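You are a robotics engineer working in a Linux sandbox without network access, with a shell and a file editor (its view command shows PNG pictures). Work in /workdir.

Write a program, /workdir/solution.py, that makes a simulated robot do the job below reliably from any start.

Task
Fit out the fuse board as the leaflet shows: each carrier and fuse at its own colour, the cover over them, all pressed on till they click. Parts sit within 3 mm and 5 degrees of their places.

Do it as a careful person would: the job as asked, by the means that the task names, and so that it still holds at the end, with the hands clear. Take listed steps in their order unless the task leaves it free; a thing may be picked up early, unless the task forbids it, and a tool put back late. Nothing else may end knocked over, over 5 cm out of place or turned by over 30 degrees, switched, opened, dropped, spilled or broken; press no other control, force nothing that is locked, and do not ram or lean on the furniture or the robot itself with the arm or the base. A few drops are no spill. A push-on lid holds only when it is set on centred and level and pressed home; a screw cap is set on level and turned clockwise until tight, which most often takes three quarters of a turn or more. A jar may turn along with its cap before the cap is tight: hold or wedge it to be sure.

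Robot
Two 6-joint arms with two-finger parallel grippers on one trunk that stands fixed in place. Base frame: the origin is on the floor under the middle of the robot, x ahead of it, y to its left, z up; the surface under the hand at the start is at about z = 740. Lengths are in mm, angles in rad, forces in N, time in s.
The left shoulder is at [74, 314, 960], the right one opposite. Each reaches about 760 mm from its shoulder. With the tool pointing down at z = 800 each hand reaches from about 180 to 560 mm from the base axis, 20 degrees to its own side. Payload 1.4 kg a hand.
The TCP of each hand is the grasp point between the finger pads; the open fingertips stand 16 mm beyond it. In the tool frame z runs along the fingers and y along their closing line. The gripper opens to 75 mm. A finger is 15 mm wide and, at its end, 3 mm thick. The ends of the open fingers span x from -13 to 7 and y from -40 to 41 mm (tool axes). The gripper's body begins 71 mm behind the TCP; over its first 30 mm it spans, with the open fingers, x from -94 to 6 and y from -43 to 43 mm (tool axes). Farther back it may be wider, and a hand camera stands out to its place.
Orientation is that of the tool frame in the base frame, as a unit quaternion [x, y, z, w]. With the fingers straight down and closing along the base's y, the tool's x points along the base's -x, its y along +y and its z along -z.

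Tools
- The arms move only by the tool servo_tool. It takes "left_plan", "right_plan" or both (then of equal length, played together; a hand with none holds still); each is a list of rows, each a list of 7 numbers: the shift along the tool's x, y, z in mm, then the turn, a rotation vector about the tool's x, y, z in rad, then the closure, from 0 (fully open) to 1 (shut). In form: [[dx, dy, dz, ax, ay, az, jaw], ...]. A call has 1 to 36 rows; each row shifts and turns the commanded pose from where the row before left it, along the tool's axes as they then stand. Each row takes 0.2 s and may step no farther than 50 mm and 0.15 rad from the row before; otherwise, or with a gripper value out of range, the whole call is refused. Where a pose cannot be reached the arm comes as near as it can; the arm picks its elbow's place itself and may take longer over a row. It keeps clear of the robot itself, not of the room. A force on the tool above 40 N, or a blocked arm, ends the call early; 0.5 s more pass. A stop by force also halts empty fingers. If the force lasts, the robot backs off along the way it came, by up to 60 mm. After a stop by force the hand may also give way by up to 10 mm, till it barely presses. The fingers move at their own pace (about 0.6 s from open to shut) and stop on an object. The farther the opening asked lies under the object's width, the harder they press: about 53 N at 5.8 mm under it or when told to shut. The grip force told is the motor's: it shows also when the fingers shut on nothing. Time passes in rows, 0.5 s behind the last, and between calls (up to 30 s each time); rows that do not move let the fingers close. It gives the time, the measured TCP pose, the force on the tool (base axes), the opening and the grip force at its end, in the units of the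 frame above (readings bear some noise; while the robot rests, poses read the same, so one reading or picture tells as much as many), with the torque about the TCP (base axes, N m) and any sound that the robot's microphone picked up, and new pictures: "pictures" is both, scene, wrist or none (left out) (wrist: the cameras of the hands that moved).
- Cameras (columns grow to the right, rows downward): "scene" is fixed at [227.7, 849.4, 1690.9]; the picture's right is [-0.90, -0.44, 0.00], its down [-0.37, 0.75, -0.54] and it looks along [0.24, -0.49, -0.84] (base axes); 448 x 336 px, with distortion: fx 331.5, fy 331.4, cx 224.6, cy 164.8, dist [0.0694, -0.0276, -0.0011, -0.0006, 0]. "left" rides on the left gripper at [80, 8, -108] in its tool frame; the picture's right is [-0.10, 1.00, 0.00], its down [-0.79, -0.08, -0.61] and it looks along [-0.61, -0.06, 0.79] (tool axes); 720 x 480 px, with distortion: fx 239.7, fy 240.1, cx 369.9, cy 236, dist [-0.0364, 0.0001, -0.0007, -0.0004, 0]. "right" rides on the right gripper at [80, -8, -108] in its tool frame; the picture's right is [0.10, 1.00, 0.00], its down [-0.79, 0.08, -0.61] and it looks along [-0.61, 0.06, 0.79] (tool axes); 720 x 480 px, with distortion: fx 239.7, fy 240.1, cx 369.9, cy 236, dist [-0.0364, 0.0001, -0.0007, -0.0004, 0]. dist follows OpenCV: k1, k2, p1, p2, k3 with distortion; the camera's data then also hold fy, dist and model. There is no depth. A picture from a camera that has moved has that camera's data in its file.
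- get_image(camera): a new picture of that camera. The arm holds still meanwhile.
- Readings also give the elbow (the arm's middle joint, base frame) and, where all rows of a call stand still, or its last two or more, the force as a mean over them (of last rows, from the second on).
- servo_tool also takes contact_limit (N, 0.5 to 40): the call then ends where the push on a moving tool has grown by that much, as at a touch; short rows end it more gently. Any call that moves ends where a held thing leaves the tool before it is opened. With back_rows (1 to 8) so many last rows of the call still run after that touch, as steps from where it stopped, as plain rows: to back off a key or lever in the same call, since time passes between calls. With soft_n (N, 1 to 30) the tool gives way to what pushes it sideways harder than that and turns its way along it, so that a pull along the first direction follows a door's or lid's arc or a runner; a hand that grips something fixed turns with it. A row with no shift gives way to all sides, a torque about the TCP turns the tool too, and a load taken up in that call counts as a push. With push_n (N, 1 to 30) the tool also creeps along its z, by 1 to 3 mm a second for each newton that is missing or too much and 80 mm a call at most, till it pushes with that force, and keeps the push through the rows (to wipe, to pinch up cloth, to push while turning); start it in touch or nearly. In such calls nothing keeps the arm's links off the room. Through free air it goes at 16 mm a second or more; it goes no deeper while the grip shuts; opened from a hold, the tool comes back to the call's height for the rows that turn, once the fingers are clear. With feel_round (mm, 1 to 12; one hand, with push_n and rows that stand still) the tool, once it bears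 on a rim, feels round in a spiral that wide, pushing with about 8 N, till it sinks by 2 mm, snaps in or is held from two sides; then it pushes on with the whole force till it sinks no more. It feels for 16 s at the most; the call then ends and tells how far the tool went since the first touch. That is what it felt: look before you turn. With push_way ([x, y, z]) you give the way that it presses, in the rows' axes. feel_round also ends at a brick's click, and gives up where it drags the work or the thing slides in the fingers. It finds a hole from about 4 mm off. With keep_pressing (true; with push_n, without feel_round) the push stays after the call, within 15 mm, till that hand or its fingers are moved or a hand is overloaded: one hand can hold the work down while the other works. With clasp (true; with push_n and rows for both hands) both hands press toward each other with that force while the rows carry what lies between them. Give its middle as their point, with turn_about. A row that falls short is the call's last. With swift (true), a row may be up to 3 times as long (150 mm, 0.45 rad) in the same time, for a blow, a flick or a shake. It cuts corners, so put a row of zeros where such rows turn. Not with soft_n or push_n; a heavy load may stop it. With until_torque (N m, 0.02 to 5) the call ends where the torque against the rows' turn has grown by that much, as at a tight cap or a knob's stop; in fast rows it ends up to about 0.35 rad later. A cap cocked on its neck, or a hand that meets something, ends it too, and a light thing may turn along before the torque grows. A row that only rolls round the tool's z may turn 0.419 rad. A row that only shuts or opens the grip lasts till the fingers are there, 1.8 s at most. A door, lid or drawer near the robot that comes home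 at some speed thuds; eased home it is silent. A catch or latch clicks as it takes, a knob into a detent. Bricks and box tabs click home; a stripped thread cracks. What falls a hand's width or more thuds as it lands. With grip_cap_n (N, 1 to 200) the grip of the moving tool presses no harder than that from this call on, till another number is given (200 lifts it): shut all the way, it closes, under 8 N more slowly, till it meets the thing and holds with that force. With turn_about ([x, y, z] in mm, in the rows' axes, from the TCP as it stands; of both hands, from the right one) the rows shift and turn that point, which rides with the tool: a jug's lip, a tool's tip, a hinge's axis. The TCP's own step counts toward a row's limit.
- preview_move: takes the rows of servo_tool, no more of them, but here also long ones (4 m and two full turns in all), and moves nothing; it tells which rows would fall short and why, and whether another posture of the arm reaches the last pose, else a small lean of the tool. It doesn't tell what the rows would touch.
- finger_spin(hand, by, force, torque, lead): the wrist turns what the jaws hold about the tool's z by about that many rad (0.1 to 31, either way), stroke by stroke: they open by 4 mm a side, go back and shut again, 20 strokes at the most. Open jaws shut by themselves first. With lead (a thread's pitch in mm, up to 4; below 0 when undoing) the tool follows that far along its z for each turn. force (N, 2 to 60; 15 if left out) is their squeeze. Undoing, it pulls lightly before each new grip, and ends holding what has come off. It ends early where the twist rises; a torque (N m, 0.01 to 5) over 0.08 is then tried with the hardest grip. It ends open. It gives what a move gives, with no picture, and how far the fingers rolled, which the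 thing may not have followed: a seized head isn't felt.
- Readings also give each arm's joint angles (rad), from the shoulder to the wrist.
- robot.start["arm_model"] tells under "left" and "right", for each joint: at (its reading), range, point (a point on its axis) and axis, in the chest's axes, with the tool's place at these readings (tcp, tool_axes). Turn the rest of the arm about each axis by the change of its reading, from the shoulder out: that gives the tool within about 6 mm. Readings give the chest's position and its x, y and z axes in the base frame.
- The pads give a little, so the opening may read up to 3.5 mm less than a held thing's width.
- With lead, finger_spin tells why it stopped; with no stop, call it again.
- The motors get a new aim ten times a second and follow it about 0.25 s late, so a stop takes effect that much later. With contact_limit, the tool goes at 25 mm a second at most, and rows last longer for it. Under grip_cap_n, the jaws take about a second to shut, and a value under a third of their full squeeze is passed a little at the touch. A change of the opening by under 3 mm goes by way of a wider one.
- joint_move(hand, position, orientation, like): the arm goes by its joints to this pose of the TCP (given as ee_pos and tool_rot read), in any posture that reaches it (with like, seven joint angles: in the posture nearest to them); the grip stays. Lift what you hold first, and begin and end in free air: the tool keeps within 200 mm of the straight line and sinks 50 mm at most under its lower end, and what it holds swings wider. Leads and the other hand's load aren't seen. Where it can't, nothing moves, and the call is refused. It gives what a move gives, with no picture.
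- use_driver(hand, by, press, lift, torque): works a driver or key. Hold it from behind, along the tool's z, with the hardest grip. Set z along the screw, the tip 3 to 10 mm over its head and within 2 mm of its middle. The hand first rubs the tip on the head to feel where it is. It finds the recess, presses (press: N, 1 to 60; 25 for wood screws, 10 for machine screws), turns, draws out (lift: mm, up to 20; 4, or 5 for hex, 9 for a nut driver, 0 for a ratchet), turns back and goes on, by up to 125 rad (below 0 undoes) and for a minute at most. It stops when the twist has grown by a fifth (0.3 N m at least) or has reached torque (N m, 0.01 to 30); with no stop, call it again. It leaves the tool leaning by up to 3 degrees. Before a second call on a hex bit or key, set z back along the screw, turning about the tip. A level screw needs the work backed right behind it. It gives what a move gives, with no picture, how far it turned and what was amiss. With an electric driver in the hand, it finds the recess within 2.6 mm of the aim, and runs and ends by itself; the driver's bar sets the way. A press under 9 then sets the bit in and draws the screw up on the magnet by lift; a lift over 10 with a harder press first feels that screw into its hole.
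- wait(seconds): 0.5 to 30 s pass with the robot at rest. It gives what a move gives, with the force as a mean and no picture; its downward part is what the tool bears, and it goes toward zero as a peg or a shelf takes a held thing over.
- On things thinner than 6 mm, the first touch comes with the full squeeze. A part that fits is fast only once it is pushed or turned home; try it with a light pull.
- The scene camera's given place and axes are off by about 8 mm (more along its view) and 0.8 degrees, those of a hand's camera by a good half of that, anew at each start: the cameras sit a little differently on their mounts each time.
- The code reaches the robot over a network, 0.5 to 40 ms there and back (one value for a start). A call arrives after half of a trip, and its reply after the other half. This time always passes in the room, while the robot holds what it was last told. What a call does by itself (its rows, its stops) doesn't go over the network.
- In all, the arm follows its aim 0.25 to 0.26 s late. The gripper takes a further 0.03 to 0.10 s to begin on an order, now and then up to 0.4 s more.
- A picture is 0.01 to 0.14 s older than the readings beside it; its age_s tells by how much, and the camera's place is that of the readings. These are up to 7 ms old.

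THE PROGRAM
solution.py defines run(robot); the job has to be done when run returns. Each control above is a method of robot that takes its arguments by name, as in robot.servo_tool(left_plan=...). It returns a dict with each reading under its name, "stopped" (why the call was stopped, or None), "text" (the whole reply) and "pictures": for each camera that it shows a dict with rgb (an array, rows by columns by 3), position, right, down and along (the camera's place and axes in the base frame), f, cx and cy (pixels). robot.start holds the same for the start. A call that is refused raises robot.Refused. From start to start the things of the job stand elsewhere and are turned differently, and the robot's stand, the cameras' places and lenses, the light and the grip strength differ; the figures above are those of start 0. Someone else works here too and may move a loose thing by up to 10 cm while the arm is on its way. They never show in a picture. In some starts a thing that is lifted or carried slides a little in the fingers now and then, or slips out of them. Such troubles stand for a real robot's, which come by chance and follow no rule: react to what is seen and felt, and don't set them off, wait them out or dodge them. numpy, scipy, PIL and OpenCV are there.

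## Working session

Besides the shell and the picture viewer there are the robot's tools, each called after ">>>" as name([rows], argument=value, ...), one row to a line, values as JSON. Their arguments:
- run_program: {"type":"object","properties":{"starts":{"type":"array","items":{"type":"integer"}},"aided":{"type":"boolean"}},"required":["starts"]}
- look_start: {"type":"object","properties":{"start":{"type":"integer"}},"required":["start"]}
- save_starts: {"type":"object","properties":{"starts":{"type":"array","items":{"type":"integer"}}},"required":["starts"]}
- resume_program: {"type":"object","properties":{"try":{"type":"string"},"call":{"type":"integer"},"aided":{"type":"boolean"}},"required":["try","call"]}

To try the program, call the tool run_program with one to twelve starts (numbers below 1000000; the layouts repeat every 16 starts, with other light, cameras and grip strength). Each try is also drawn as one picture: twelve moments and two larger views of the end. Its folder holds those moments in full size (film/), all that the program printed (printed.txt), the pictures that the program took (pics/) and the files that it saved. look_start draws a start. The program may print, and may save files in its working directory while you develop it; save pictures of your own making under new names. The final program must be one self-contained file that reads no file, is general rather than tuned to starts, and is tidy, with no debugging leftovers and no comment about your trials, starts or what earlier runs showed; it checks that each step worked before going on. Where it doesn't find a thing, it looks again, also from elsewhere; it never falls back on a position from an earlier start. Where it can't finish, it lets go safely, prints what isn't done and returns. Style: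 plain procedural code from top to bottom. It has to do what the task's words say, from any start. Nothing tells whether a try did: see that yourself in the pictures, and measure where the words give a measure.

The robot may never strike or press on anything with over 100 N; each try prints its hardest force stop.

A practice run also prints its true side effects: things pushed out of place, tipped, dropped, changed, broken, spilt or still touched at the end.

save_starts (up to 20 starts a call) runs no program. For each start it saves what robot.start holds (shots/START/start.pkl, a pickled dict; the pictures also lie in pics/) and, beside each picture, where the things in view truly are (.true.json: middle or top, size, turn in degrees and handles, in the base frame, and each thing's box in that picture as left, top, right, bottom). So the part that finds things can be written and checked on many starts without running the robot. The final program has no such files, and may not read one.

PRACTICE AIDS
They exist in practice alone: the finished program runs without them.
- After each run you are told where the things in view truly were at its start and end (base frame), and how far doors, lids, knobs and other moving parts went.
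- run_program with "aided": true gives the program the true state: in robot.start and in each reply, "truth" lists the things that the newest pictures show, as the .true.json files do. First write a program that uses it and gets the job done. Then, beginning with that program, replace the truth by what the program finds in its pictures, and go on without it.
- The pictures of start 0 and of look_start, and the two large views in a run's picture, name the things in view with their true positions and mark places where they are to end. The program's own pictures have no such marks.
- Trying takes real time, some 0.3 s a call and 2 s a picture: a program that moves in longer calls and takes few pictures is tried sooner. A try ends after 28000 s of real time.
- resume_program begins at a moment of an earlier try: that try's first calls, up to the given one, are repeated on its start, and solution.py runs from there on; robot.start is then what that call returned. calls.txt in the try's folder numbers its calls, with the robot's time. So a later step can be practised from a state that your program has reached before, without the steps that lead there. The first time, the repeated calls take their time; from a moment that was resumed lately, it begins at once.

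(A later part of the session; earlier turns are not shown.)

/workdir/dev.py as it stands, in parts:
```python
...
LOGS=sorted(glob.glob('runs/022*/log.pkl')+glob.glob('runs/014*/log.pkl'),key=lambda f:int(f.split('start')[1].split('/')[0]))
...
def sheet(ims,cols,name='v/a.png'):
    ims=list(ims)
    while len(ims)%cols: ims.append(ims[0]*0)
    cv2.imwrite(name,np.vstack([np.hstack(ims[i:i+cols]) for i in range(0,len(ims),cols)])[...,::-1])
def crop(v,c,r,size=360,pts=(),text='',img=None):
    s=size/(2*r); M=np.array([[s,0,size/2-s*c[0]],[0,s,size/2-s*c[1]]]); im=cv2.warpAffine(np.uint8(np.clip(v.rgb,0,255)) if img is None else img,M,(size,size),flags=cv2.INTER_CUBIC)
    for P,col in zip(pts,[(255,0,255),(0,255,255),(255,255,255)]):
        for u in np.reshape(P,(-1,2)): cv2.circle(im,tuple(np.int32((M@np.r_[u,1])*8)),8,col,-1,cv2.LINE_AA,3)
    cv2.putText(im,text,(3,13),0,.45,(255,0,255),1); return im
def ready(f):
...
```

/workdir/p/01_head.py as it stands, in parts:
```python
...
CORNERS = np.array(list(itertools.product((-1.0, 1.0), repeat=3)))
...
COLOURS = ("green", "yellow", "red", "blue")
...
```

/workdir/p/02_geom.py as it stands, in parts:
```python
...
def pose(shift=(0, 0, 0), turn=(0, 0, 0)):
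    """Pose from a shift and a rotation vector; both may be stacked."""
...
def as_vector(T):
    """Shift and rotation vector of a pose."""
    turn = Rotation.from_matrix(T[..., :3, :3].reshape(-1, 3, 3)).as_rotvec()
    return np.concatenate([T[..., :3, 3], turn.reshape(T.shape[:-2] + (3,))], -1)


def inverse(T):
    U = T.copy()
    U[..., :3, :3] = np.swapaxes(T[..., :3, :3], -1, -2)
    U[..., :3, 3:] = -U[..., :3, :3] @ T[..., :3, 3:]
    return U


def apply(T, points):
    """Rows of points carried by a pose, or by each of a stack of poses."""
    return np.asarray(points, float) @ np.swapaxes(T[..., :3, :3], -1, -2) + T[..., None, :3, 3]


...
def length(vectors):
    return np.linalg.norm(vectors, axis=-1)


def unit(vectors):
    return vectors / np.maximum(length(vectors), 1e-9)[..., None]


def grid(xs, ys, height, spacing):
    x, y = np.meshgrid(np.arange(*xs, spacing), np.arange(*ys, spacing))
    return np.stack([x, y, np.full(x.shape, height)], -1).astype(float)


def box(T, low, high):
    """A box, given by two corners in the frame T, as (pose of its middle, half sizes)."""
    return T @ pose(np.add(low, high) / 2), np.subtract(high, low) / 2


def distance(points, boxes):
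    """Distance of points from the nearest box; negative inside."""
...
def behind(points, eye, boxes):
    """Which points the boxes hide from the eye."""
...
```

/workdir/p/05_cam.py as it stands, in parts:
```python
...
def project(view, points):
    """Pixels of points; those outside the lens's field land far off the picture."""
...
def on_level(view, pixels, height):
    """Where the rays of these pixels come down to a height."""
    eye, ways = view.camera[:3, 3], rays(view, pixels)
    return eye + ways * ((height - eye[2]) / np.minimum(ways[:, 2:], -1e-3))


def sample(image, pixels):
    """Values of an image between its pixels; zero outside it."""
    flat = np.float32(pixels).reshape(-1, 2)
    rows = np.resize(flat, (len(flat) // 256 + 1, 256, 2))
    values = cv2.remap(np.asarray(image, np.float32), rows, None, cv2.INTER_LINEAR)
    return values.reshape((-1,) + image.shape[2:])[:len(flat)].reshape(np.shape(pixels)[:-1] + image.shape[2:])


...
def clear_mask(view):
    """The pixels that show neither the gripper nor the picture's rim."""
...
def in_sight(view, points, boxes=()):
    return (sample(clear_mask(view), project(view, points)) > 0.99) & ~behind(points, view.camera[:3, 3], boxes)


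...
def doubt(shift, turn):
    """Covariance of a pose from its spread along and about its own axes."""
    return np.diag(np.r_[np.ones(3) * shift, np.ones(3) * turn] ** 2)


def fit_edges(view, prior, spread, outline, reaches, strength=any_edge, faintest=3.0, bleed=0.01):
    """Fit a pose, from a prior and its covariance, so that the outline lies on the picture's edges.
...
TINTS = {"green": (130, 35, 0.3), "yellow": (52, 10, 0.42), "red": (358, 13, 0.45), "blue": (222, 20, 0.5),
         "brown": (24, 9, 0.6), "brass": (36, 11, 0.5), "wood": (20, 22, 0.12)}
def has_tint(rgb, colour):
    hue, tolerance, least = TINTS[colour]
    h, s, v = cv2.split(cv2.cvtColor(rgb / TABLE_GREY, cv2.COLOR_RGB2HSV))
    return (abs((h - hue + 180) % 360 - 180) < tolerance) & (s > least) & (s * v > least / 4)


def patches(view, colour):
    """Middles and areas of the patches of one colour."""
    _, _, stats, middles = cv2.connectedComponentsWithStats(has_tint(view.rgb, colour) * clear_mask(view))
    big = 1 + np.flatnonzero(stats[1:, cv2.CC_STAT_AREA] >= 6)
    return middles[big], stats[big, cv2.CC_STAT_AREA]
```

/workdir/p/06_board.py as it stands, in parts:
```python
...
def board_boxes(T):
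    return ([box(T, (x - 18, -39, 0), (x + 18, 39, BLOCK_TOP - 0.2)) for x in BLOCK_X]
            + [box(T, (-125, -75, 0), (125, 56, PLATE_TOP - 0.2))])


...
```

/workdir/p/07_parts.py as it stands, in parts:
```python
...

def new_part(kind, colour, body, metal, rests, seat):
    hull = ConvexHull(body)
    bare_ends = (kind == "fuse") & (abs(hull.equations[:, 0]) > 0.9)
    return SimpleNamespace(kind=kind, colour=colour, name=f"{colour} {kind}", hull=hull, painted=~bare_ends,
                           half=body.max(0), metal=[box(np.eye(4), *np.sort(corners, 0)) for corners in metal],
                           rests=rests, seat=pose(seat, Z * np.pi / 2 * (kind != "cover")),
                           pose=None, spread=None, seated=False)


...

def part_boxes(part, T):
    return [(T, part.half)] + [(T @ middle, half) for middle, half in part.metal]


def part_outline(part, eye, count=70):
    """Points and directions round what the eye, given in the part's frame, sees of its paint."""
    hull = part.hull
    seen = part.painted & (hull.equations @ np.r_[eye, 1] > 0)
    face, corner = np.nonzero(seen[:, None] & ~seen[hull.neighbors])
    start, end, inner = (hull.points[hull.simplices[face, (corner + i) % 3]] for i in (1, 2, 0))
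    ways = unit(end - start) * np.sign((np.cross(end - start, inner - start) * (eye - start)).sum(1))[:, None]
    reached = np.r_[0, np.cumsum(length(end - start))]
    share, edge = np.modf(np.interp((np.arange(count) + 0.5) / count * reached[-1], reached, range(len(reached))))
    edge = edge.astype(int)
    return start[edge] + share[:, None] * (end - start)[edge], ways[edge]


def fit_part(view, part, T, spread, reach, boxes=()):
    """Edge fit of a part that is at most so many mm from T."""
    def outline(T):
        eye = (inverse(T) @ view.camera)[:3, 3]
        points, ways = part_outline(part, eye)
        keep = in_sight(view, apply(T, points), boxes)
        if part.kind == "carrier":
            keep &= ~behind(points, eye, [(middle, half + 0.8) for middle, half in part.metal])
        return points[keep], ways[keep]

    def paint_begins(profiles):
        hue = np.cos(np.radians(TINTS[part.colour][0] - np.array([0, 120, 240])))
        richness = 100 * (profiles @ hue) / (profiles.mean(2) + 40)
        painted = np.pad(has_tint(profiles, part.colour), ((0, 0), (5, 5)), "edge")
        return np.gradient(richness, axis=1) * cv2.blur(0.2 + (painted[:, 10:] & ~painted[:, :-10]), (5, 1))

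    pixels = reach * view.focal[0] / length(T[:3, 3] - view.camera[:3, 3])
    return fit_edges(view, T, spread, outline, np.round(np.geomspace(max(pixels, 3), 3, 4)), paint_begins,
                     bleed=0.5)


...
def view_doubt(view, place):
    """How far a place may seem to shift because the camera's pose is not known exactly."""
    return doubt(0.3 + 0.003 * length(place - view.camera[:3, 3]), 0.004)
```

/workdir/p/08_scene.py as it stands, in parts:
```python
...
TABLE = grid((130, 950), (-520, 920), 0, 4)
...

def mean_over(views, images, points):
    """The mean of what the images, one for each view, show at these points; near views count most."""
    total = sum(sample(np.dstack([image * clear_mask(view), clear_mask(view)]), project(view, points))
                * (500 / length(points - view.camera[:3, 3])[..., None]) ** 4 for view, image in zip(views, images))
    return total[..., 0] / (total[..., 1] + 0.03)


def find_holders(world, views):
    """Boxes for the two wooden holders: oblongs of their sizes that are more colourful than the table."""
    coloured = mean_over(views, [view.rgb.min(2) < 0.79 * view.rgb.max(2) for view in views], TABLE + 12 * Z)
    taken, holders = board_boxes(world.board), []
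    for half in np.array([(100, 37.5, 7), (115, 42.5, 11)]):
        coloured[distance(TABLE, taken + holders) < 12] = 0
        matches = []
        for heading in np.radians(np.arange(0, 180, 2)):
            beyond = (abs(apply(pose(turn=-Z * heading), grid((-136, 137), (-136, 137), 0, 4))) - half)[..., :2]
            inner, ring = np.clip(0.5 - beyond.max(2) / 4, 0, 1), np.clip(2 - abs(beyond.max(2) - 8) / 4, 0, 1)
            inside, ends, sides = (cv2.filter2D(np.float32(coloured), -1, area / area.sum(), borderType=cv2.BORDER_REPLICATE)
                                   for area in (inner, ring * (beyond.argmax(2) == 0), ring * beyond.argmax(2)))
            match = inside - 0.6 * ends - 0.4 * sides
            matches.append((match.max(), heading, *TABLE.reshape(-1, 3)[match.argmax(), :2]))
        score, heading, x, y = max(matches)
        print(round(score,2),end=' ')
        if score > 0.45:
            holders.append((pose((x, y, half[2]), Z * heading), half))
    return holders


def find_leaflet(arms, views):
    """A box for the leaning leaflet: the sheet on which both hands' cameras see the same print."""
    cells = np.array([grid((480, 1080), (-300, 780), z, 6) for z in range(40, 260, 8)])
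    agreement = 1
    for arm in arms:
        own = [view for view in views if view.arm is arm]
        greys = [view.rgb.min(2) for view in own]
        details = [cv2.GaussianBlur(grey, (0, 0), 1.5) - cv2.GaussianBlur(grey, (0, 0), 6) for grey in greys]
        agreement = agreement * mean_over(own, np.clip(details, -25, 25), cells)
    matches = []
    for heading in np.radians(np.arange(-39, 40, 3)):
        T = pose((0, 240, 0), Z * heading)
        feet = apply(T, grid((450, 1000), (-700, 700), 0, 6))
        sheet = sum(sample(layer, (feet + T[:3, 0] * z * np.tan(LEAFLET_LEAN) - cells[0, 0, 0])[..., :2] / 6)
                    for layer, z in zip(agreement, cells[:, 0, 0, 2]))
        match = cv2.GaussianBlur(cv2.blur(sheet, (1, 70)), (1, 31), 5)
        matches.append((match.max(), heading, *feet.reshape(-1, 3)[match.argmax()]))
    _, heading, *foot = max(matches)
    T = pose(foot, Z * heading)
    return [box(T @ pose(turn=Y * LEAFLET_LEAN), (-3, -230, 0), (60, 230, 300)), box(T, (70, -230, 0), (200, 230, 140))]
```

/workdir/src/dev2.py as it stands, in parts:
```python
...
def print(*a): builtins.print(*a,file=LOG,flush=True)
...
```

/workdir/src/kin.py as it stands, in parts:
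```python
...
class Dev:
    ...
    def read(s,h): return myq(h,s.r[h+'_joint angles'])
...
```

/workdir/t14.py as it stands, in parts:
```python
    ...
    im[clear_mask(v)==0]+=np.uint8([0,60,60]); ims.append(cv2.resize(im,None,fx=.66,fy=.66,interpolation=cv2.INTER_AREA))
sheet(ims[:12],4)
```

```bash
cd /workdir; python - <<'E'
s=open('p/08_scene.py').read()
a=s.index("def find_holders"); b=s.index("def find_leaflet")
s=s[:a]+'''def find_holders(world, views):
    """The two wooden holders: oblongs of their sizes that are darker and more colourful than the table."""
    images = [np.clip((view.rgb.max(2) - 2 * view.rgb.min(2) + 120) / 55, 0, 1) for view in views]
    wooden = np.float32(mean_over(views, images, TABLE + 10 * Z))
    for half in np.array([(100, 37.5, 7), (115, 42.5, 11)]):
        wooden[distance(TABLE, fixtures(world)) < 12] = 0
        matches = []
        for heading in np.radians(np.arange(0, 180, 3)):
            beyond = (abs(apply(pose(turn=-Z * heading), grid((-136, 137), (-136, 137), 0, 4))) - half)[..., :2]
            inner, ring = np.clip(0.5 - beyond.max(2) / 4, 0, 1), np.clip(2 - abs(beyond.max(2) - 8) / 4, 0, 1)
            inside, ends, sides = (cv2.filter2D(wooden, -1, area / area.sum(), borderType=cv2.BORDER_REPLICATE)
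                                   for area in (inner, ring * (beyond.argmax(2) == 0), ring * beyond.argmax(2)))
            match = inside - 0.6 * ends - 0.4 * sides
            matches.append((match.max(), heading, *TABLE.reshape(-1, 3)[match.argmax(), :2]))
        score, heading, x, y = max(matches)
        print(round(score,2),end=' ')
        if score > 0.45:
            holder = new_part("holder", "wood", CORNERS * half)
            holder.pose, holder.spread = pose((x, y, half[2]), Z * heading), doubt((8, 8, 0.5), (0.003, 0.003, 0.04))
            for view in nearest_views(views, holder.pose[:3, 3])[-3:]:
                track(world, view, holder, 10)
            world.holders.append(holder)


'''+s[b:]
s=s.replace("def mean_over",'''def fixtures(world):
    return board_boxes(world.board) + world.leaflet + [(holder.pose, holder.half) for holder in world.holders]


def obstacles(world, *ignored):
    """Boxes for all that is known to stand on the table."""
    ignored = [*ignored, *(arm.load for arm in world.arms)]
    return fixtures(world) + [piece for part in world.parts if part.pose is not None
                              and not any(part is other for other in ignored) for piece in part_boxes(part, part.pose)]


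def nearest_views(views, place):
    """The views that cover a place, the nearest last."""
    return sorted([view for view in views if in_sight(view, place[None])[0]],
                  key=lambda view: -length(view.camera[:3, 3] - place))


def track(world, view, part, reach):
    """Refine the pose of a resting thing; False if the picture does not show it there."""
    spread = part.spread + view_doubt(view, part.pose[:3, 3])
    fit = fit_part(view, part, part.pose, spread, reach)
    track.fit = fit
    if fit.share > 0.4:
        part.pose, part.spread = fit.pose, fit.spread
    return fit.share > 0.4


def mean_over''',1)
open('p/08_scene.py','w').write(s)
s=open('p/07_parts.py').read()
s=s.replace("def new_part(kind, colour, body, metal, rests, seat):","def new_part(kind, colour, body, metal=(), rests=(), seat=(0, 0, 0)):")
s=s.replace("def part_boxes",'''def new_cover():
    return new_part("cover", "brown", CORNERS * [102, 42, 30], [[(-13, -13, 30), (13, 13, 56)]], [(0, 0, 30)],
                    (0, 0, PLATE_TOP + 30))


def part_boxes''')
s=s.replace('''    return fit_edges(view, T, spread, outline, np.round(np.geomspace(max(pixels, 3), 3, 4)), paint_begins,
                     bleed=0.5)''','''    reaches = np.round(np.geomspace(max(pixels, 3), 3, 4))
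    if part.kind in ("cover", "holder"):
        return fit_edges(view, T, spread, outline, reaches, faint_edge, faintest=1.0, bleed=0.3)
    return fit_edges(view, T, spread, outline, reaches, paint_begins, bleed=0.5)''')
s=s.replace('''    pixels = reach *''','''    def faint_edge(profiles):
        darkening = -np.gradient(cv2.blur(profiles[..., 2], (1, 3)), axis=1)
        return np.sqrt(np.maximum(darkening, -0.4 * darkening))

    pixels = reach *''')
s=s.replace("def part_outline(part, eye, count=70):","def part_outline(part, eye):").replace("    share, edge = np.modf(np.interp((np.arange(count) + 0.5) / count * reached[-1], reached, range(len(reached))))","    steps = np.linspace(0, reached[-1], 50 + int(reached[-1] / 6), endpoint=False)\n    share, edge = np.modf(np.interp(steps, reached, range(len(reached))))")
open('p/07_parts.py','w').write(s)
E
cat > t30.py <<'E'
from dev import *
import time,dev
ims=[]
for f in LOGS:
    w,V=ready(f); U=[v for v in V if v.tag in('survey',)]; t=time.time()
    tr={n:T for v in V for n,T in v.true.items()}; w.leaflet=[]; w.holders=[]
    find_holders(w,U); o=[]
    for h,n in zip(w.holders,('fuse holder','carrier holder')): e=as_vector(inverse(tr[n])@h.pose); o+=[e[0],e[1],(np.degrees(e[5])+90)%180-90]
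    c=new_cover()
    for v in V:
        if 'cover' in v.tag:
            T=v.true[v.tag]@pose(-Z*13); c.pose=T@pose((3,-3,0),Z*.04); c.spread=doubt((8,8,1.5),(.01,.01,.1)); track(w,v,c,10); e=as_vector(inverse(T)@c.pose); o+=[999,*e[:3],np.degrees(e[5]),track.fit.share*10]
    print(f[14:16],np.array(o).round(1),round(time.time()-t,1))
E
python t30.py
```

```text
0.59 0.52 1/ [ -0.3   0.7  -0.3  13.2  -2.    0.3 999.   -1.9   3.3   1.3   0.3   9.2 999.   -1.1   0.2   0.7   0.3   9.7] 3.0
0.67 0.53 2/ [ -0.3  -1.9   0.   28.7  18.1 -37.3 999.    2.7   1.9  -0.4  -0.7   8.6 999.    1.4  -1.   -0.2  -0.1   8.5] 2.5
0.6 0.51 3/ [ -3.    0.1  -0.2  12.5   5.4  -9.8 999.    0.4  -0.2   1.6   0.3   9.1 999.   -1.2   1.4   1.6   1.1   5.5] 2.9
0.58 0.5 4/ [  1.3   0.1   0.2  -9.8   8.3  32.9 999.   -2.2   0.3   0.4   0.5   8.4 999.   -1.2  -0.9   0.2   0.8   9. ] 3.1
0.52 0.72 5/ [-610.4  -47.2  -23.3  633.5 -149.3  -19.7  999.    -1.1    0.8    1.    -0.9    9.5  999.     1.5   -1.2   -1.2   -0.5    8.9] 2.5
0.59 0.59 6/ [  1.1  -1.3   1.    1.6   0.4   0.4 999.    3.8  -0.9  -0.8   3.    5.5 999.    3.   -3.    0.    2.3   3.7] 2.6
0.7 0.61 8/ [  3.4   2.8   0.2   0.4   0.    0.  999.   -2.1   2.7  -4.    0.4   5.7 999.   -0.8   0.1  -0.    0.1   6.5] 2.6
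0.72 0.53 9/ [  1.    0.5   0.   15.9   4.6 -10.  999.    2.8   0.5  -0.9  -0.    8.2 999.    1.1  -5.2  -1.    1.2   4.9] 2.5
0.63 0.64 10 [ -1.1   1.8  -0.    1.4  -0.9  -0.1 999.   -1.7  -0.4  -1.3  -0.6   9.1 999.    3.   -3.    0.    2.3   3.6] 2.5
0.53 0.51 11 [  0.3   4.    0.6  17.6   5.  -10.2 999.    1.3   4.    1.4  -0.1   7.3 999.   -1.4  -0.1   0.8   0.3   6.7] 2.6
0.61 0.54 12 [ -0.8  -0.2  -0.3   2.8  -1.5   0.2 999.    3.5  -0.    0.1   0.1   8.4 999.    2.7  -3.   -2.6   2.3   5. ] 2.5
0.61 0.58 13 [   0.7   -2.3   -0.9  916.4 -154.6   84.9  999.     8.    -4.2   -0.2   -1.5    5.1  999.     5.6   -2.4    1.8   -0.4    8.6] 2.5
0.62 0.55 14 [  1.4  -2.3   0.4   1.    2.1  -0.1 999.    3.   -3.    0.    2.3   3.8 999.    3.8  -0.5  -1.7   2.3   4.9] 2.5
0.68 0.55 15 [  3.    2.   -0.   15.5   7.3  -8.8 999.   -1.1  -3.1  -1.7   0.4   8.9 999.   -0.1  -4.2  -0.1   0.7   8. ] 2.4
```

```bash
cd /workdir; sed -i 's/np.clip((view.rgb.max(2) - 2 \* view.rgb.min(2) + 120) \/ 55, 0, 1)/np.clip(7.5 - 8.5 * view.rgb.min(2) \/ (view.rgb.max(2) + 1), 0, 1)/; s/darker and more colourful/more colourful/' p/08_scene.py
python - <<'E'
s=open('t30.py').read()
s=s.replace("track.fit.share*10]\n","track.fit.share*10]\n            if track.fit.share<.7: p=T[:3,3]; F=track.fit.pose; ims.append(crop(v,project(v,p),240*140/length(p-v.camera[:3,3]),450,[project(v,apply(F,part_outline(c,(inverse(F)@v.camera)[:3,3])[0]))],text=f[14:16]))\n")+"sheet(ims[:12],4)\n"
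open('t30.py','w').write(s)
E
python t30.py | cut -c1-70
```

```text
0.76 0.61 1/ [ -0.3   0.7  -0.3   0.8  -1.9   0.  999.   -1.9   3.3   
0.75 0.53 2/ [  -0.3   -1.9   -0.   595.9 -288.3  -61.3  999.     2.7 
0.73 0.61 3/ [ -2.9  -0.1  -0.2  -0.9  -2.3  -0.3 999.    0.4  -0.2   
0.65 0.57 4/ [  1.3   0.1   0.2   1.   -2.1   0.2 999.   -2.2   0.3   
0.68 0.52 5/ [  2.3  -0.5  -1.1  -0.    2.8  -0.6 999.   -1.1   0.8   
0.76 0.72 6/ [  1.1  -1.3   1.    1.    1.3   0.4 999.    3.8  -0.9  -
0.83 0.7 8/ [  3.4   2.8   0.2   0.3   0.2   0.  999.   -2.1   2.7  -4
0.82 0.5 9/ [  1.    0.5   0.   14.7   8.5 -13.  999.    2.8   0.5  -0
0.75 0.67 10 [ -1.1   1.8  -0.    1.4  -0.9  -0.  999.   -1.7  -0.4  -
0.68 0.52 11 [  0.3   4.    0.6   1.9   0.9   0.3 999.    1.3   4.    
0.76 0.68 12 [ -0.8  -0.2  -0.3   2.4  -0.3   0.2 999.    3.5  -0.    
0.67 0.7 13 [  0.7  -2.2  -0.9   1.1   0.   -0.1 999.    8.   -4.2  -0
0.7 0.67 14 [  1.4  -2.3   0.4   1.    1.7  -0.2 999.    3.   -3.    0
0.76 0.65 15 [  3.2   1.8  -0.1  -0.4  -1.7   0.5 999.   -1.1  -3.1  -
```

View /workdir/v/a.png

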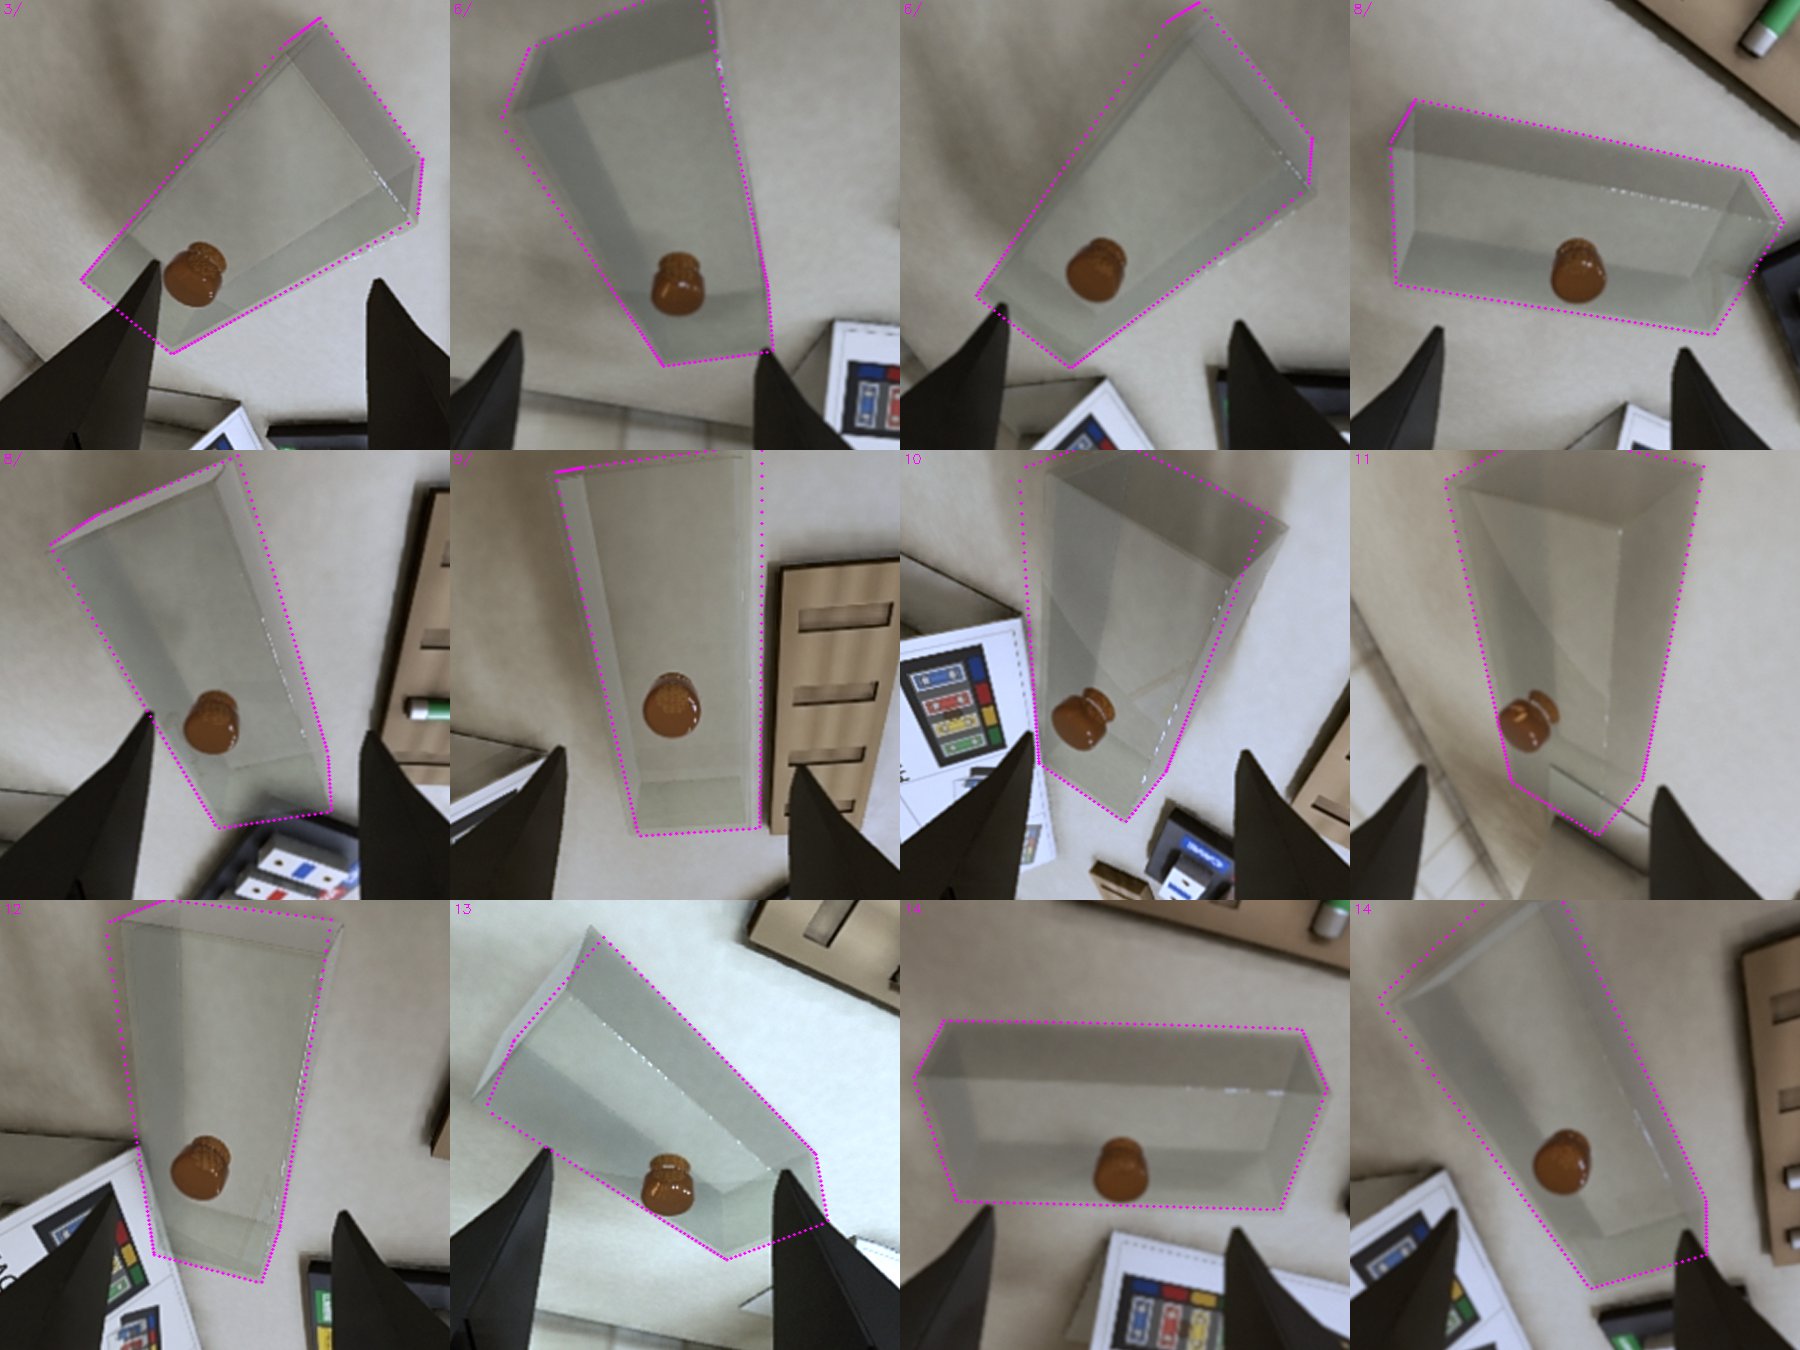

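```bash
cd /workdir; python - <<'E'
s=open('p/07_parts.py').read()
s=s.replace('''        darkening = -np.gradient(cv2.blur(profiles[..., 2], (1, 3)), axis=1)
        return np.sqrt(np.maximum(darkening, -0.4 * darkening))
''','''        change = np.gradient(profiles, axis=1)
        change = cv2.blur(change / np.sqrt(1 + length(change) / 2)[..., None], (1, 7))
        return length(change) + 3 * cv2.blur(change @ [-1.0, 1.5, -0.5], (3, 1)) * (part.kind == "cover")
''').replace("faintest=1.0","faintest=0.8")
open('p/07_parts.py','w').write(s)
E
cat > t31.py <<'E'
from dev import *
ims=[]; E=[]
for f in LOGS:
    w,V=ready(f); c=new_cover()
    for v in V:
        if 'cover' in v.tag:
            T=v.true[v.tag]@pose(-Z*13); S=doubt((8,8,1.5),(.01,.01,.1)); fit=fit_part(v,c,T,S,7); F=fit.pose; e=as_vector(inverse(T)@F); E.append([*e[:3],np.degrees(e[5]),fit.share])
            if fit.share>.8 and len(ims)<12:
                p=apply(F,[Z*44])[0]; a=np.arange(24)*np.pi/12; ring=lambda r,z: project(v,apply(F,np.c_[r*np.cos(a),r*np.sin(a),a*0+z]))
                ims.append(crop(v,project(v,p),240*25/length(p-v.camera[:3,3]),300,[np.vstack([ring(13,53),ring(13,42)]),ring(10,30),ring(11,56)]))
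print(np.array(E).T.round(1)); sheet(ims,6)
E
python t31.py
```

```text
[[-1.9 -1.   2.7  1.4  0.5 -0.8 -2.3 -1.3 -1.1  1.5  2.7  3.1 -0.3 -1.   2.5  1.4 -1.8  0.3  1.2 -1.8  3.2  1.5  0.1  5.5  1.3 -1.1 -1.1 -0.3]
 [ 3.5  0.3  2.  -0.9 -0.2  2.3  0.3 -0.8  0.6 -1.2  2.8  1.2  2.5  1.3  0.3  0.1 -0.3  2.4  4.1  0.3  0.   0.7 -2.6 -2.5 -1.6 -2.  -3.2 -4.6]
 [ 1.2  0.5 -0.4 -0.3  1.3  1.6  0.3 -0.   0.9 -1.3  0.7 -0.2 -0.6  1.3 -1.5 -1.1 -1.2  0.7  1.1  0.3  0.2 -1.4  2.3  1.6 -0.2 -0.7 -1.8 -0.3]
 [ 0.3  0.3 -0.7 -0.1  0.3  0.5  0.5  0.7 -0.9 -0.4  0.7  1.1  0.3  1.  -0.1  0.5 -0.6 -0.4 -0.2  0.2  0.3  0.  -1.  -0.3  0.2  0.7  0.4  0.8]
 [ 0.9  1.   0.9  0.9  1.   0.8  0.8  0.9  1.   1.   0.9  0.8  0.9  0.8  0.8  0.9  0.9  0.9  0.7  0.7  0.9  0.9  0.9  0.9  0.9  0.8  0.9  0.9]]
```

View /workdir/v/a.png

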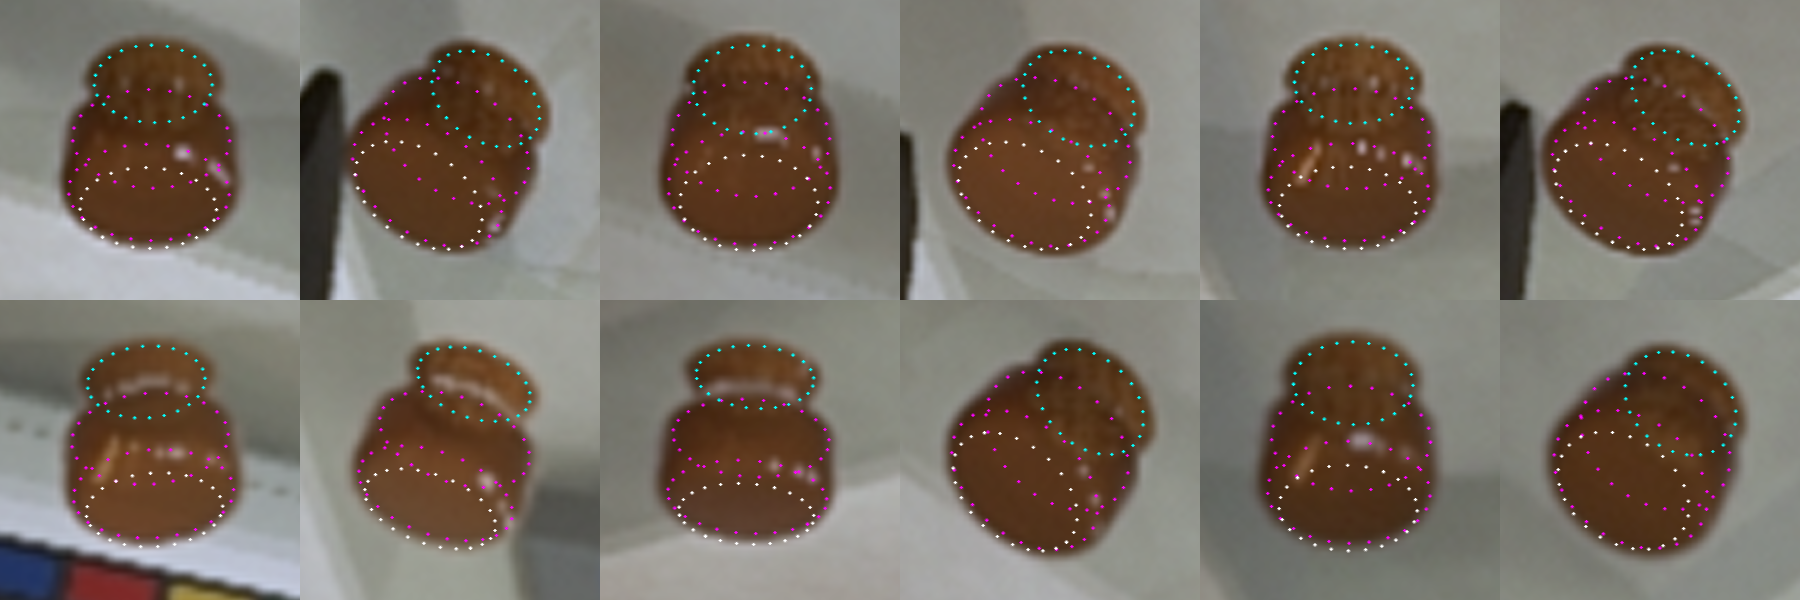

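```bash
cd /workdir; cat > p/07_parts.py <<'E'

# ---------------------------------------------------------------- the parts

def new_part(kind, colour, body, metal=(), rests=(), seat=(0, 0, 0)):
    """A part's frame lies in the middle of its body, x along it and z up as it is to be seated.

    metal lists the corners of boxes that stand out from the body. Each rest is a way the part can
    lie on a level surface: its turn about x and about y, and the height of its middle.
    """
    hull = ConvexHull(body)
    bare_ends = (kind == "fuse") & (abs(hull.equations[:, 0]) > 0.9)
    return SimpleNamespace(kind=kind, colour=colour, name=kind if kind == "cover" else f"{colour} {kind}",
                           hull=hull, painted=~bare_ends, half=body.max(0), rests=rests,
                           metal=[box(np.eye(4), *np.sort(corners, 0)) for corners in metal],
                           seat=pose(seat, Z * np.pi / 2 * (kind != "cover")), pose=None, spread=None, seated=False)


def rings(*profile):
    angles = np.arange(20) * np.pi / 10
    return np.array([(radius * np.cos(a), radius * np.sin(a), height) for radius, height in profile for a in angles])


def new_carrier(index):
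    rounding = unit(CORNERS[1:] + 1) * 2.5
    body = (CORNERS[:, None] * ([31.5, 10.5, 4.5] + rounding)).reshape(-1, 3)
    pin = 16 + 3 * index
    one_end = np.array([[(17, -10, 7), (23, 10, 13)], [(17, 8, 11), (23, 11.5, 20)], [(17, -11.5, 11), (23, -8, 20)],
                        [(26.5, -5, 7), (28.5, 5, 19)], [(pin - 2, -2, -21), (pin + 2, 2, -7)]])
    rests = [(0, 0, 21), (np.pi / 2, 0, 13), (0.87, 0, 14), (np.pi, 0, 20), (0, 0, 7), (0, 0.37, 6)]
    return new_part("carrier", COLOURS[index], body, [*one_end, *one_end * [-1, 1, 1]], rests,
                    (BLOCK_X[index], 0, BLOCK_TOP + 7))


def new_fuse(index):
    caps = [[(14.7 * side, -6.3, -6.3), (25.5 * side, 6.3, 6.3)] for side in (-1, 1)]
    return new_part("fuse", COLOURS[index], rings((6.5, -14.7), (6.5, 14.7))[:, ::-1], caps, [(0, 0, 7), (0, 0, 3)],
                    (BLOCK_X[index], 0, 64))


def new_cover():
    return new_part("cover", "brown", CORNERS * [102, 42, 30], [[(-12, -12, 30), (12, 12, 56)]], [(0, 0, 30)],
                    (0, 0, PLATE_TOP + 30))


KNOB = new_part("knob", "brown", rings((11.5, 30), (14, 42), (14, 53), (11, 56)))


def mark(part):
    """The middle of what is coloured on a part, in its frame."""
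    return 44.0 * Z * (part.kind == "cover")


def part_boxes(part, T):
    return [(T, part.half)] + [(T @ middle, half) for middle, half in part.metal]


def part_outline(part, eye):
    """Points and directions round what the eye, given in the part's frame, sees of its body."""
    hull = part.hull
    seen = part.painted & (hull.equations @ np.r_[eye, 1] > 0)
    face, corner = np.nonzero(seen[:, None] & ~seen[hull.neighbors])
    if not len(face):
        return np.zeros((2, 0, 3))
    start, end, inner = (hull.points[hull.simplices[face, (corner + i) % 3]] for i in (1, 2, 0))
    ways = unit(end - start) * np.sign((np.cross(end - start, inner - start) * (eye - start)).sum(1))[:, None]
    reached = np.r_[0, np.cumsum(length(end - start))]
    steps = np.linspace(0, reached[-1], 50 + int(reached[-1] / 6), endpoint=False)
    share, edge = np.modf(np.interp(steps, reached, range(len(reached))))
    edge = edge.astype(int)
    return start[edge] + share[:, None] * (end - start)[edge], ways[edge]


def fit_part(view, part, T, spread, reach):
    """Edge fit of a part that is at most so many mm from T."""
    def outline(T):
        eye = (inverse(T) @ view.camera)[:3, 3]
        points, ways = part_outline(part, eye)
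        keep = in_sight(view, apply(T, points))
        if part.kind != "fuse":
            keep &= ~behind(points, eye, [(middle, half + 0.8) for middle, half in part.metal])
        return points[keep], ways[keep]

    def paint_begins(profiles):
        hue = np.cos(np.radians(TINTS[part.colour][0] - np.array([0, 120, 240])))
        richness = 100 * (profiles @ hue) / (profiles.mean(2) + 40)
        painted = np.pad(has_tint(profiles, part.colour), ((0, 0), (5, 5)), "edge")
        return np.gradient(richness, axis=1) * cv2.blur(0.2 + (painted[:, 10:] & ~painted[:, :-10]), (5, 1))

    def faint_edge(profiles):
        change = np.gradient(profiles, axis=1)
        change = cv2.blur(change / np.sqrt(1 + length(change) / 2)[..., None], (1, 7))
        greening = cv2.blur(change @ [-1.0, 1.5, -0.5], (3, 1))
        return length(change) + 3 * greening * (part.kind == "cover")

    if part.kind == "cover":
        knob = fit_part(view, KNOB, T, spread, reach)
        if knob.share > 0.4:
            T, spread = knob.pose, knob.spread + doubt(0.7, 0)
    pixels = reach * view.focal[0] / length(T[:3, 3] - view.camera[:3, 3])
    reaches = np.round(np.geomspace(max(pixels, 3), 3, 4))
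    if part.kind in ("cover", "holder"):
        return fit_edges(view, T, spread, outline, reaches, faint_edge, faintest=0.8, bleed=0.3)
    return fit_edges(view, T, spread, outline, reaches, paint_begins, bleed=0.5)


def likeness(view, part, poses):
    """For poses at about one place: how well the part's paint and brass overlap those in the picture."""
    middle = poses[:, :3, 3].mean(0)
    zoom = length(middle - view.camera[:3, 3]) / view.focal[0]
    corner = project(view, middle) - 60 / zoom
    window = corner + grid((0, 120), (0, 120), 0, 1)[..., :2] / zoom
    rgb, clear = sample(view.rgb, window), sample(clear_mask(view), window) > 0.99
    paint, brass = has_tint(rgb, part.colour), has_tint(rgb, "brass") & (part.kind == "carrier")
    paint, brass = (cv2.dilate(np.uint8(mask), cv2.getStructuringElement(1, (3, 3))) > 0 for mask in (paint, brass))
    solids = [part.hull.points] + [apply(middle, CORNERS * half) for middle, half in part.metal]
    centres = np.array([solid.mean(0) for solid in solids])
    roots = np.clip(centres, -part.half, part.half)
    corners = [np.int32((project(view, apply(poses, solid)) - corner) * zoom * 8) for solid in solids]
    scores = []
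    for i, eye in enumerate((inverse(poses) @ view.camera)[:, :3, 3]):
        drawn = np.zeros((120, 120), np.uint8)
        for j in np.argsort(((centres - roots) * (eye - roots)).sum(1)):
            cv2.fillConvexPoly(drawn, cv2.convexHull(corners[j][i]), 2 * (part.kind == "carrier") if j else 1, 8, 3)
        near = cv2.dilate(drawn, np.ones((15, 15), np.uint8)) > 0
        agreed = (drawn == 1) & paint | (drawn == 2) & brass
        scores.append((agreed & clear).sum() / (30 + (((drawn > 0) | near & (paint | brass)) & clear).sum()))
    return np.array(scores)


def view_doubt(view, place):
    """How far a place may seem to shift because the camera's pose is not known exactly."""
    return doubt(0.3 + 0.004 * length(place - view.camera[:3, 3]), 0.004)


def level_doubt(T, height):
    """Covariance of a thing that lies level but may be shifted and turned."""
    axes = np.kron(np.eye(2), T[:3, :3])
    return axes.T @ doubt((6, 6, height), (0.02, 0.02, 0.2)) @ axes


def guess_pose(part, pixel, views, grounds):
    """The best pose of a part whose colour shows at a pixel of the last view, in any rest on any ground."""
    guesses, fits = [], []
    for ground, (roll, pitch, height) in itertools.product(grounds, part.rests):
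        if ground + height < part.rests[1 if part.kind == "carrier" else 0][2]:
            continue
        middle = on_level(views[-1], pixel, ground + height + mark(part)[2])[0] - mark(part)
        headings = np.arange(0, np.pi * (2 if roll % np.pi or pitch else 1), np.pi / 20)
        poses = pose(middle, np.outer(headings, Z)) @ pose(turn=(roll, pitch, 0))
        if part.kind != "cover":
            poses = pose(grid((-6, 7), (-6, 7), 0, 3).reshape(-1, 3)) @ poses[likeness(views[-1], part, poses).argmax()]
            poses = poses[[likeness(views[-1], part, poses).argmax()]]
        guesses += [(T, 0.03 * bool(roll or pitch)) for T in poses]
    for T, oddness in guesses:
        fit, scores = SimpleNamespace(pose=T, spread=level_doubt(T, 1)), []
        for view in [views[-1], *views]:
            fit = fit_part(view, part, fit.pose, fit.spread + view_doubt(view, T[:3, 3]), 4 + 4 * (part.kind == "cover"))
            scores.append(fit.share)
        if part.kind != "cover":
            scores = [likeness(view, part, fit.pose[None]) for view in views]
        fit.score = np.mean(scores) - oddness - 0.01 * abs(fit.pose[2, 3] - T[2, 3])
        fits.append(fit)
    return max(fits, key=lambda fit: fit.score)

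E
python - <<'E'
s=open('p/08_scene.py').read()
s=s.replace('''    images = [np.clip(7.5 - 8.5 * view.rgb.min(2) / (view.rgb.max(2) + 1), 0, 1) for view in views]
    wooden = np.float32(mean_over(views, images, TABLE + 10 * Z))
''','''    richness = [1 - view.rgb.min(2) / (view.rgb.max(2) + 1) for view in views]
    coloured, wooden = (mean_over(views, [np.interp(image, (0.12, 0.24, 0.42, 0.5), (0, 1, 1, vivid)) for image in richness],
                                  TABLE + 12 * Z) for vivid in (0.8, 0))
''').replace("wooden[distance","coloured[distance").replace('''(cv2.filter2D(wooden, -1, area / area.sum(), borderType=cv2.BORDER_REPLICATE)
                                   for area in (inner, ring * (beyond.argmax(2) == 0), ring * beyond.argmax(2)))''','''(cv2.filter2D(np.float32(image), -1, area / area.sum(), borderType=1) for image, area in
                                   ((coloured, inner), (wooden, ring * beyond.argmin(2)), (wooden, ring * beyond.argmax(2))))''').replace("        print(round(score,2),end=' ')\n","")
s+='''
def search_part(world, part, views):
    """Look for a part all over the table. Its pose is None if the views do not show it."""
    marks = apply(world.board, MARKS[[i for i in range(8) if COLOURS[i % 4] == part.colour]])
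    others = [piece for other in world.parts if other is not part and other.colour == part.colour
              and other.pose is not None for piece in part_boxes(other, other.pose)]
    decoys = [(T, half + 4) for T, half in others] + [(pose(place), np.array([21, 21, 4])) for place in marks]
    least, most = {"carrier": (450, 4000), "fuse": (60, 900), "cover": (300, 1400)}[part.kind]
    height, places, fits = part.rests[0][2] + mark(part)[2] + 4, [], []
    for view in views:
        pixels, areas = patches(view, part.colour)
        for pixel, area in zip(pixels, areas):
            place = on_level(view, pixel, height)[0]
            way = (place - view.camera[:3, 3]) @ view.camera[:3, :3]
            if (least < area * way[2] ** 3 / length(way) / view.focal.prod() < most
                    and (TABLE[0, 0] < place)[:2].all() and (place < TABLE[-1, -1])[:2].all()
                    and not behind(on_level(view, pixel, 0), view.camera[:3, 3], world.leaflet + decoys)[0]):
                places.append((length(way) - area / 100, place, view, pixel))
    tried = []
    for _, place, view, pixel in sorted(places, key=lambda entry: entry[0]):
        if len(tried) < 8 and all(length(place - other) > 25 for other in tried):
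            tried.append(place)
            eye = view.camera[:3, 3]
            second = [other for other in nearest_views(views, place) if length(other.camera[:3, 3] - eye) > 25][-1:]
            grounds = {0} | {T[2, 3] + half[2] for T, half in fixtures(world)
                             if half[2] < 20 and distance(place * [1, 1, 0], [(T, half)]) < 15}
            fits.append(guess_pose(part, pixel, second + [view], grounds))
    best = max(fits, key=lambda fit: fit.score, default=None)
    search_part.fits = fits
    part.pose, part.spread = (best.pose, best.spread) if best and best.score > 0.42 else (None, None)

'''
open('p/08_scene.py','w').write(s)
s=open('p/05_cam.py').read()
s=s.replace('''    _, _, stats, middles = cv2.connectedComponentsWithStats(has_tint(view.rgb, colour) * clear_mask(view))
''','''    mask = cv2.morphologyEx(has_tint(view.rgb, colour) * clear_mask(view), cv2.MORPH_CLOSE, np.ones((5, 5)))
    _, _, stats, middles = cv2.connectedComponentsWithStats(mask)
''')
open('p/05_cam.py','w').write(s)
E
cat >> dev.py <<'E'
def tname(p): return 'clear fuse cover' if p.kind=='cover' else p.colour+(' fuse carrier' if p.kind=='carrier' else ' fuse')
def scene(f):
    w,V=ready(f); U=[v for v in V if v.tag in('survey',)]; w.holders=[]; w.leaflet=find_leaflet(w.arms,U); find_holders(w,U)
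    w.parts=[*map(new_carrier,range(4)),*map(new_fuse,range(4)),new_cover()]
    return w,V,U
E
cat > t32.py <<'E'
from dev import *
import time
W={}
for f in LOGS:
    w,V,U=scene(f); t=time.time(); tr={n:(T,v.truth[n]['tilt']) for v in V[::-1] for n,T in v.true.items()}; o=[]
    for h,n in zip(w.holders,('fuse holder','carrier holder')): o.append('%.0f'%length(h.pose[:2,3]-tr[n][0][:2,3]))
    for p in w.parts:
        search_part(w,p,U); T,tilt=tr[tname(p)]; sc=sorted([(x.score,length(x.pose[:2,3]-T[:2,3])) for x in search_part.fits])[::-1]
        wrong=max([s for s,d in sc if d>25],default=0)
        if p.pose is None: o.append('NONE%s'%np.round(sc[:1],2)); continue
        dy=(np.degrees(np.arctan2(*p.pose[1::-1,0])-np.arctan2(*T[1::-1,1-(p.kind=='cover')]))+90)%180-90
        o.append('[%.0f %.0f %.0f %.0f s%.0f/%.0f]'%(length(p.pose[:2,3]-T[:2,3]),p.pose[2,3]-T[2,3]+13*(p.kind=='cover'),dy,np.degrees(np.arccos(p.pose[2,2]))-tilt,sc[0][0]*100,wrong*100))
    print(f[14:16],' '.join(o),round(time.time()-t)); W[int(f.split('start')[1].split('/')[0])]=w
pickle.dump(W,open('worlds.pkl','wb'))
E
python t32.py
```

```text
1/ 1 2 [10 -8 1 0 s57/0] [8 -7 2 50 s74/0] [1 -1 2 0 s61/0] [10 -10 1 179 s49/0] [1 -1 -1 0 s80/0] [3 -1 -2 0 s65/39] [1 -1 0 0 s82/0] [10 -10 0 -5 s72/0] [5 -3 0 1 s97/60] 6
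2/ 3 459 [9 -8 1 0 s54/21] [3 -0 -0 0 s83/0] [8 -8 1 0 s67/0] [13 -9 2 0 s45/0] [13 -11 -0 -5 s69/0] [2 -1 3 0 s70/45] [0 -1 -0 0 s80/0] [2 -1 0 0 s64/0] [389 -4 11 0 s68/68] 6
3/ 3 3 [4 -1 -0 0 s68/0] [2 -0 3 0 s72/35] [5 -7 -1 1 s72/0] [5 -3 2 180 s47/0] [9 2 -1 0 s59/0] [4 -1 -0 0 s74/46] [5 -1 -1 0 s86/17] [15 -10 -1 -5 s72/0] [856 -3 62 1 s70/70] 8
4/ 1018 516 [8 -8 1 0 s54/0] [3 -0 0 0 s83/0] [1 -2 1 0 s73/0] NONE[[ 0.42 10.61]] [1 -1 0 0 s82/0] [9 11 -1 -4 s71/44] [1 -1 0 0 s69/0] [13 -11 -2 -5 s60/47] NONE[[  0.39 414.22]] 3
5/ 2 448 [11 -8 -1 0 s61/0] [3 0 -10 0 s64/0] [3 -2 1 0 s63/0] [13 -9 0 180 s54/0] [2 -1 -2 0 s80/0] [4 0 -0 0 s85/49] [1 -1 -2 0 s75/22] [0 -3 -2 -5 s65/0] [2 -3 -1 0 s97/57] 5
6/ 1 2 [2 -5 0 0 s72/0] [3 -2 1 0 s74/0] [2 -5 0 0 s79/0] [4 -8 1 0 s71/0] [9 -10 2 -5 s82/0] [3 0 0 0 s78/53] [1 -2 10 0 s64/0] [1 -1 0 0 s86/0] [8 -3 1 0 s93/47] 4
8/ 5 0 [4 -8 0 0 s67/0] [2 -2 2 1 s78/0] [3 -8 -0 1 s78/0] [6 -8 0 1 s62/0] [4 -4 -0 -5 s80/0] [5 0 0 0 s88/48] [8 -1 1 0 s72/0] [1 -1 0 0 s84/0] [4 -6 1 0 s92/42] 6
9/ 4 1 [8 -8 1 0 s64/0] [2 -1 -2 -1 s74/0] [1 -1 1 0 s67/0] [11 -8 1 0 s56/0] [1 -1 -0 0 s82/0] [2 -0 -2 0 s84/50] [1 -1 0 0 s76/11] [2 -1 3 0 s65/0] [2 -2 0 0 s73/45] 6
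10 2 2 [1 -3 -0 0 s68/0] [11 -9 -2 90 s73/0] [0 -1 1 0 s64/18] NONE[[ 0.41 14.86]] [2 -1 -2 1 s81/0] [3 -0 -0 0 s67/46] [1 -1 -1 0 s83/26] [608 17 85 0 s64/64] [7 -4 -1 0 s96/46] 6
11 215 576 [9 -8 1 0 s66/0] [4 -1 1 0 s55/0] [7 -8 0 0 s72/0] [10 -9 1 0 s58/0] [6 -1 1 0 s66/0] [3 -1 1 0 s73/44] [3 -1 1 0 s69/22] [5 -0 1 0 s49/0] [659 7 9 2 s63/63] 6
12 1 2 [11 10 -0 0 s61/0] [4 -2 2 1 s76/0] [9 10 -0 0 s70/0] [1 -3 1 0 s57/0] [9 -10 -1 -5 s86/0] [1 -0 0 0 s85/45] [2 -0 -0 0 s87/0] [8 -10 -0 -5 s78/0] [442 -1 14 1 s55/55] 3
13 2 1 [2 -2 -1 0 s61/0] [3 -2 -4 1 s68/0] [10 11 -0 0 s67/0] [11 12 4 159 s57/0] [2 1 0 -5 s80/0] [3 0 1 0 s82/45] [0 -0 0 0 s76/21] [7 5 -1 -5 s80/0] [1 1 -0 0 s99/48] 5
14 1046 606 [10 -8 -0 0 s55/0] [10 -8 1 50 s73/0] [10 -8 2 0 s62/0] [4 -4 0 0 s56/0] [9 -10 1 -5 s82/0] [2 0 -2 0 s53/38] [9 -10 0 -5 s78/0] [2 -1 -0 0 s75/0] [1 0 1 1 s96/52] 5
15 4 3 [3 -9 1 0 s60/0] [5 -2 -2 1 s76/0] [1 -2 -0 1 s73/0] [7 -9 1 0 s61/0] [8 -11 1 -4 s83/0] [3 -0 -5 -4 s75/47] [1 -0 -0 0 s82/0] [8 -10 0 -4 s82/0] [9 -3 0 1 s83/40] 5
```

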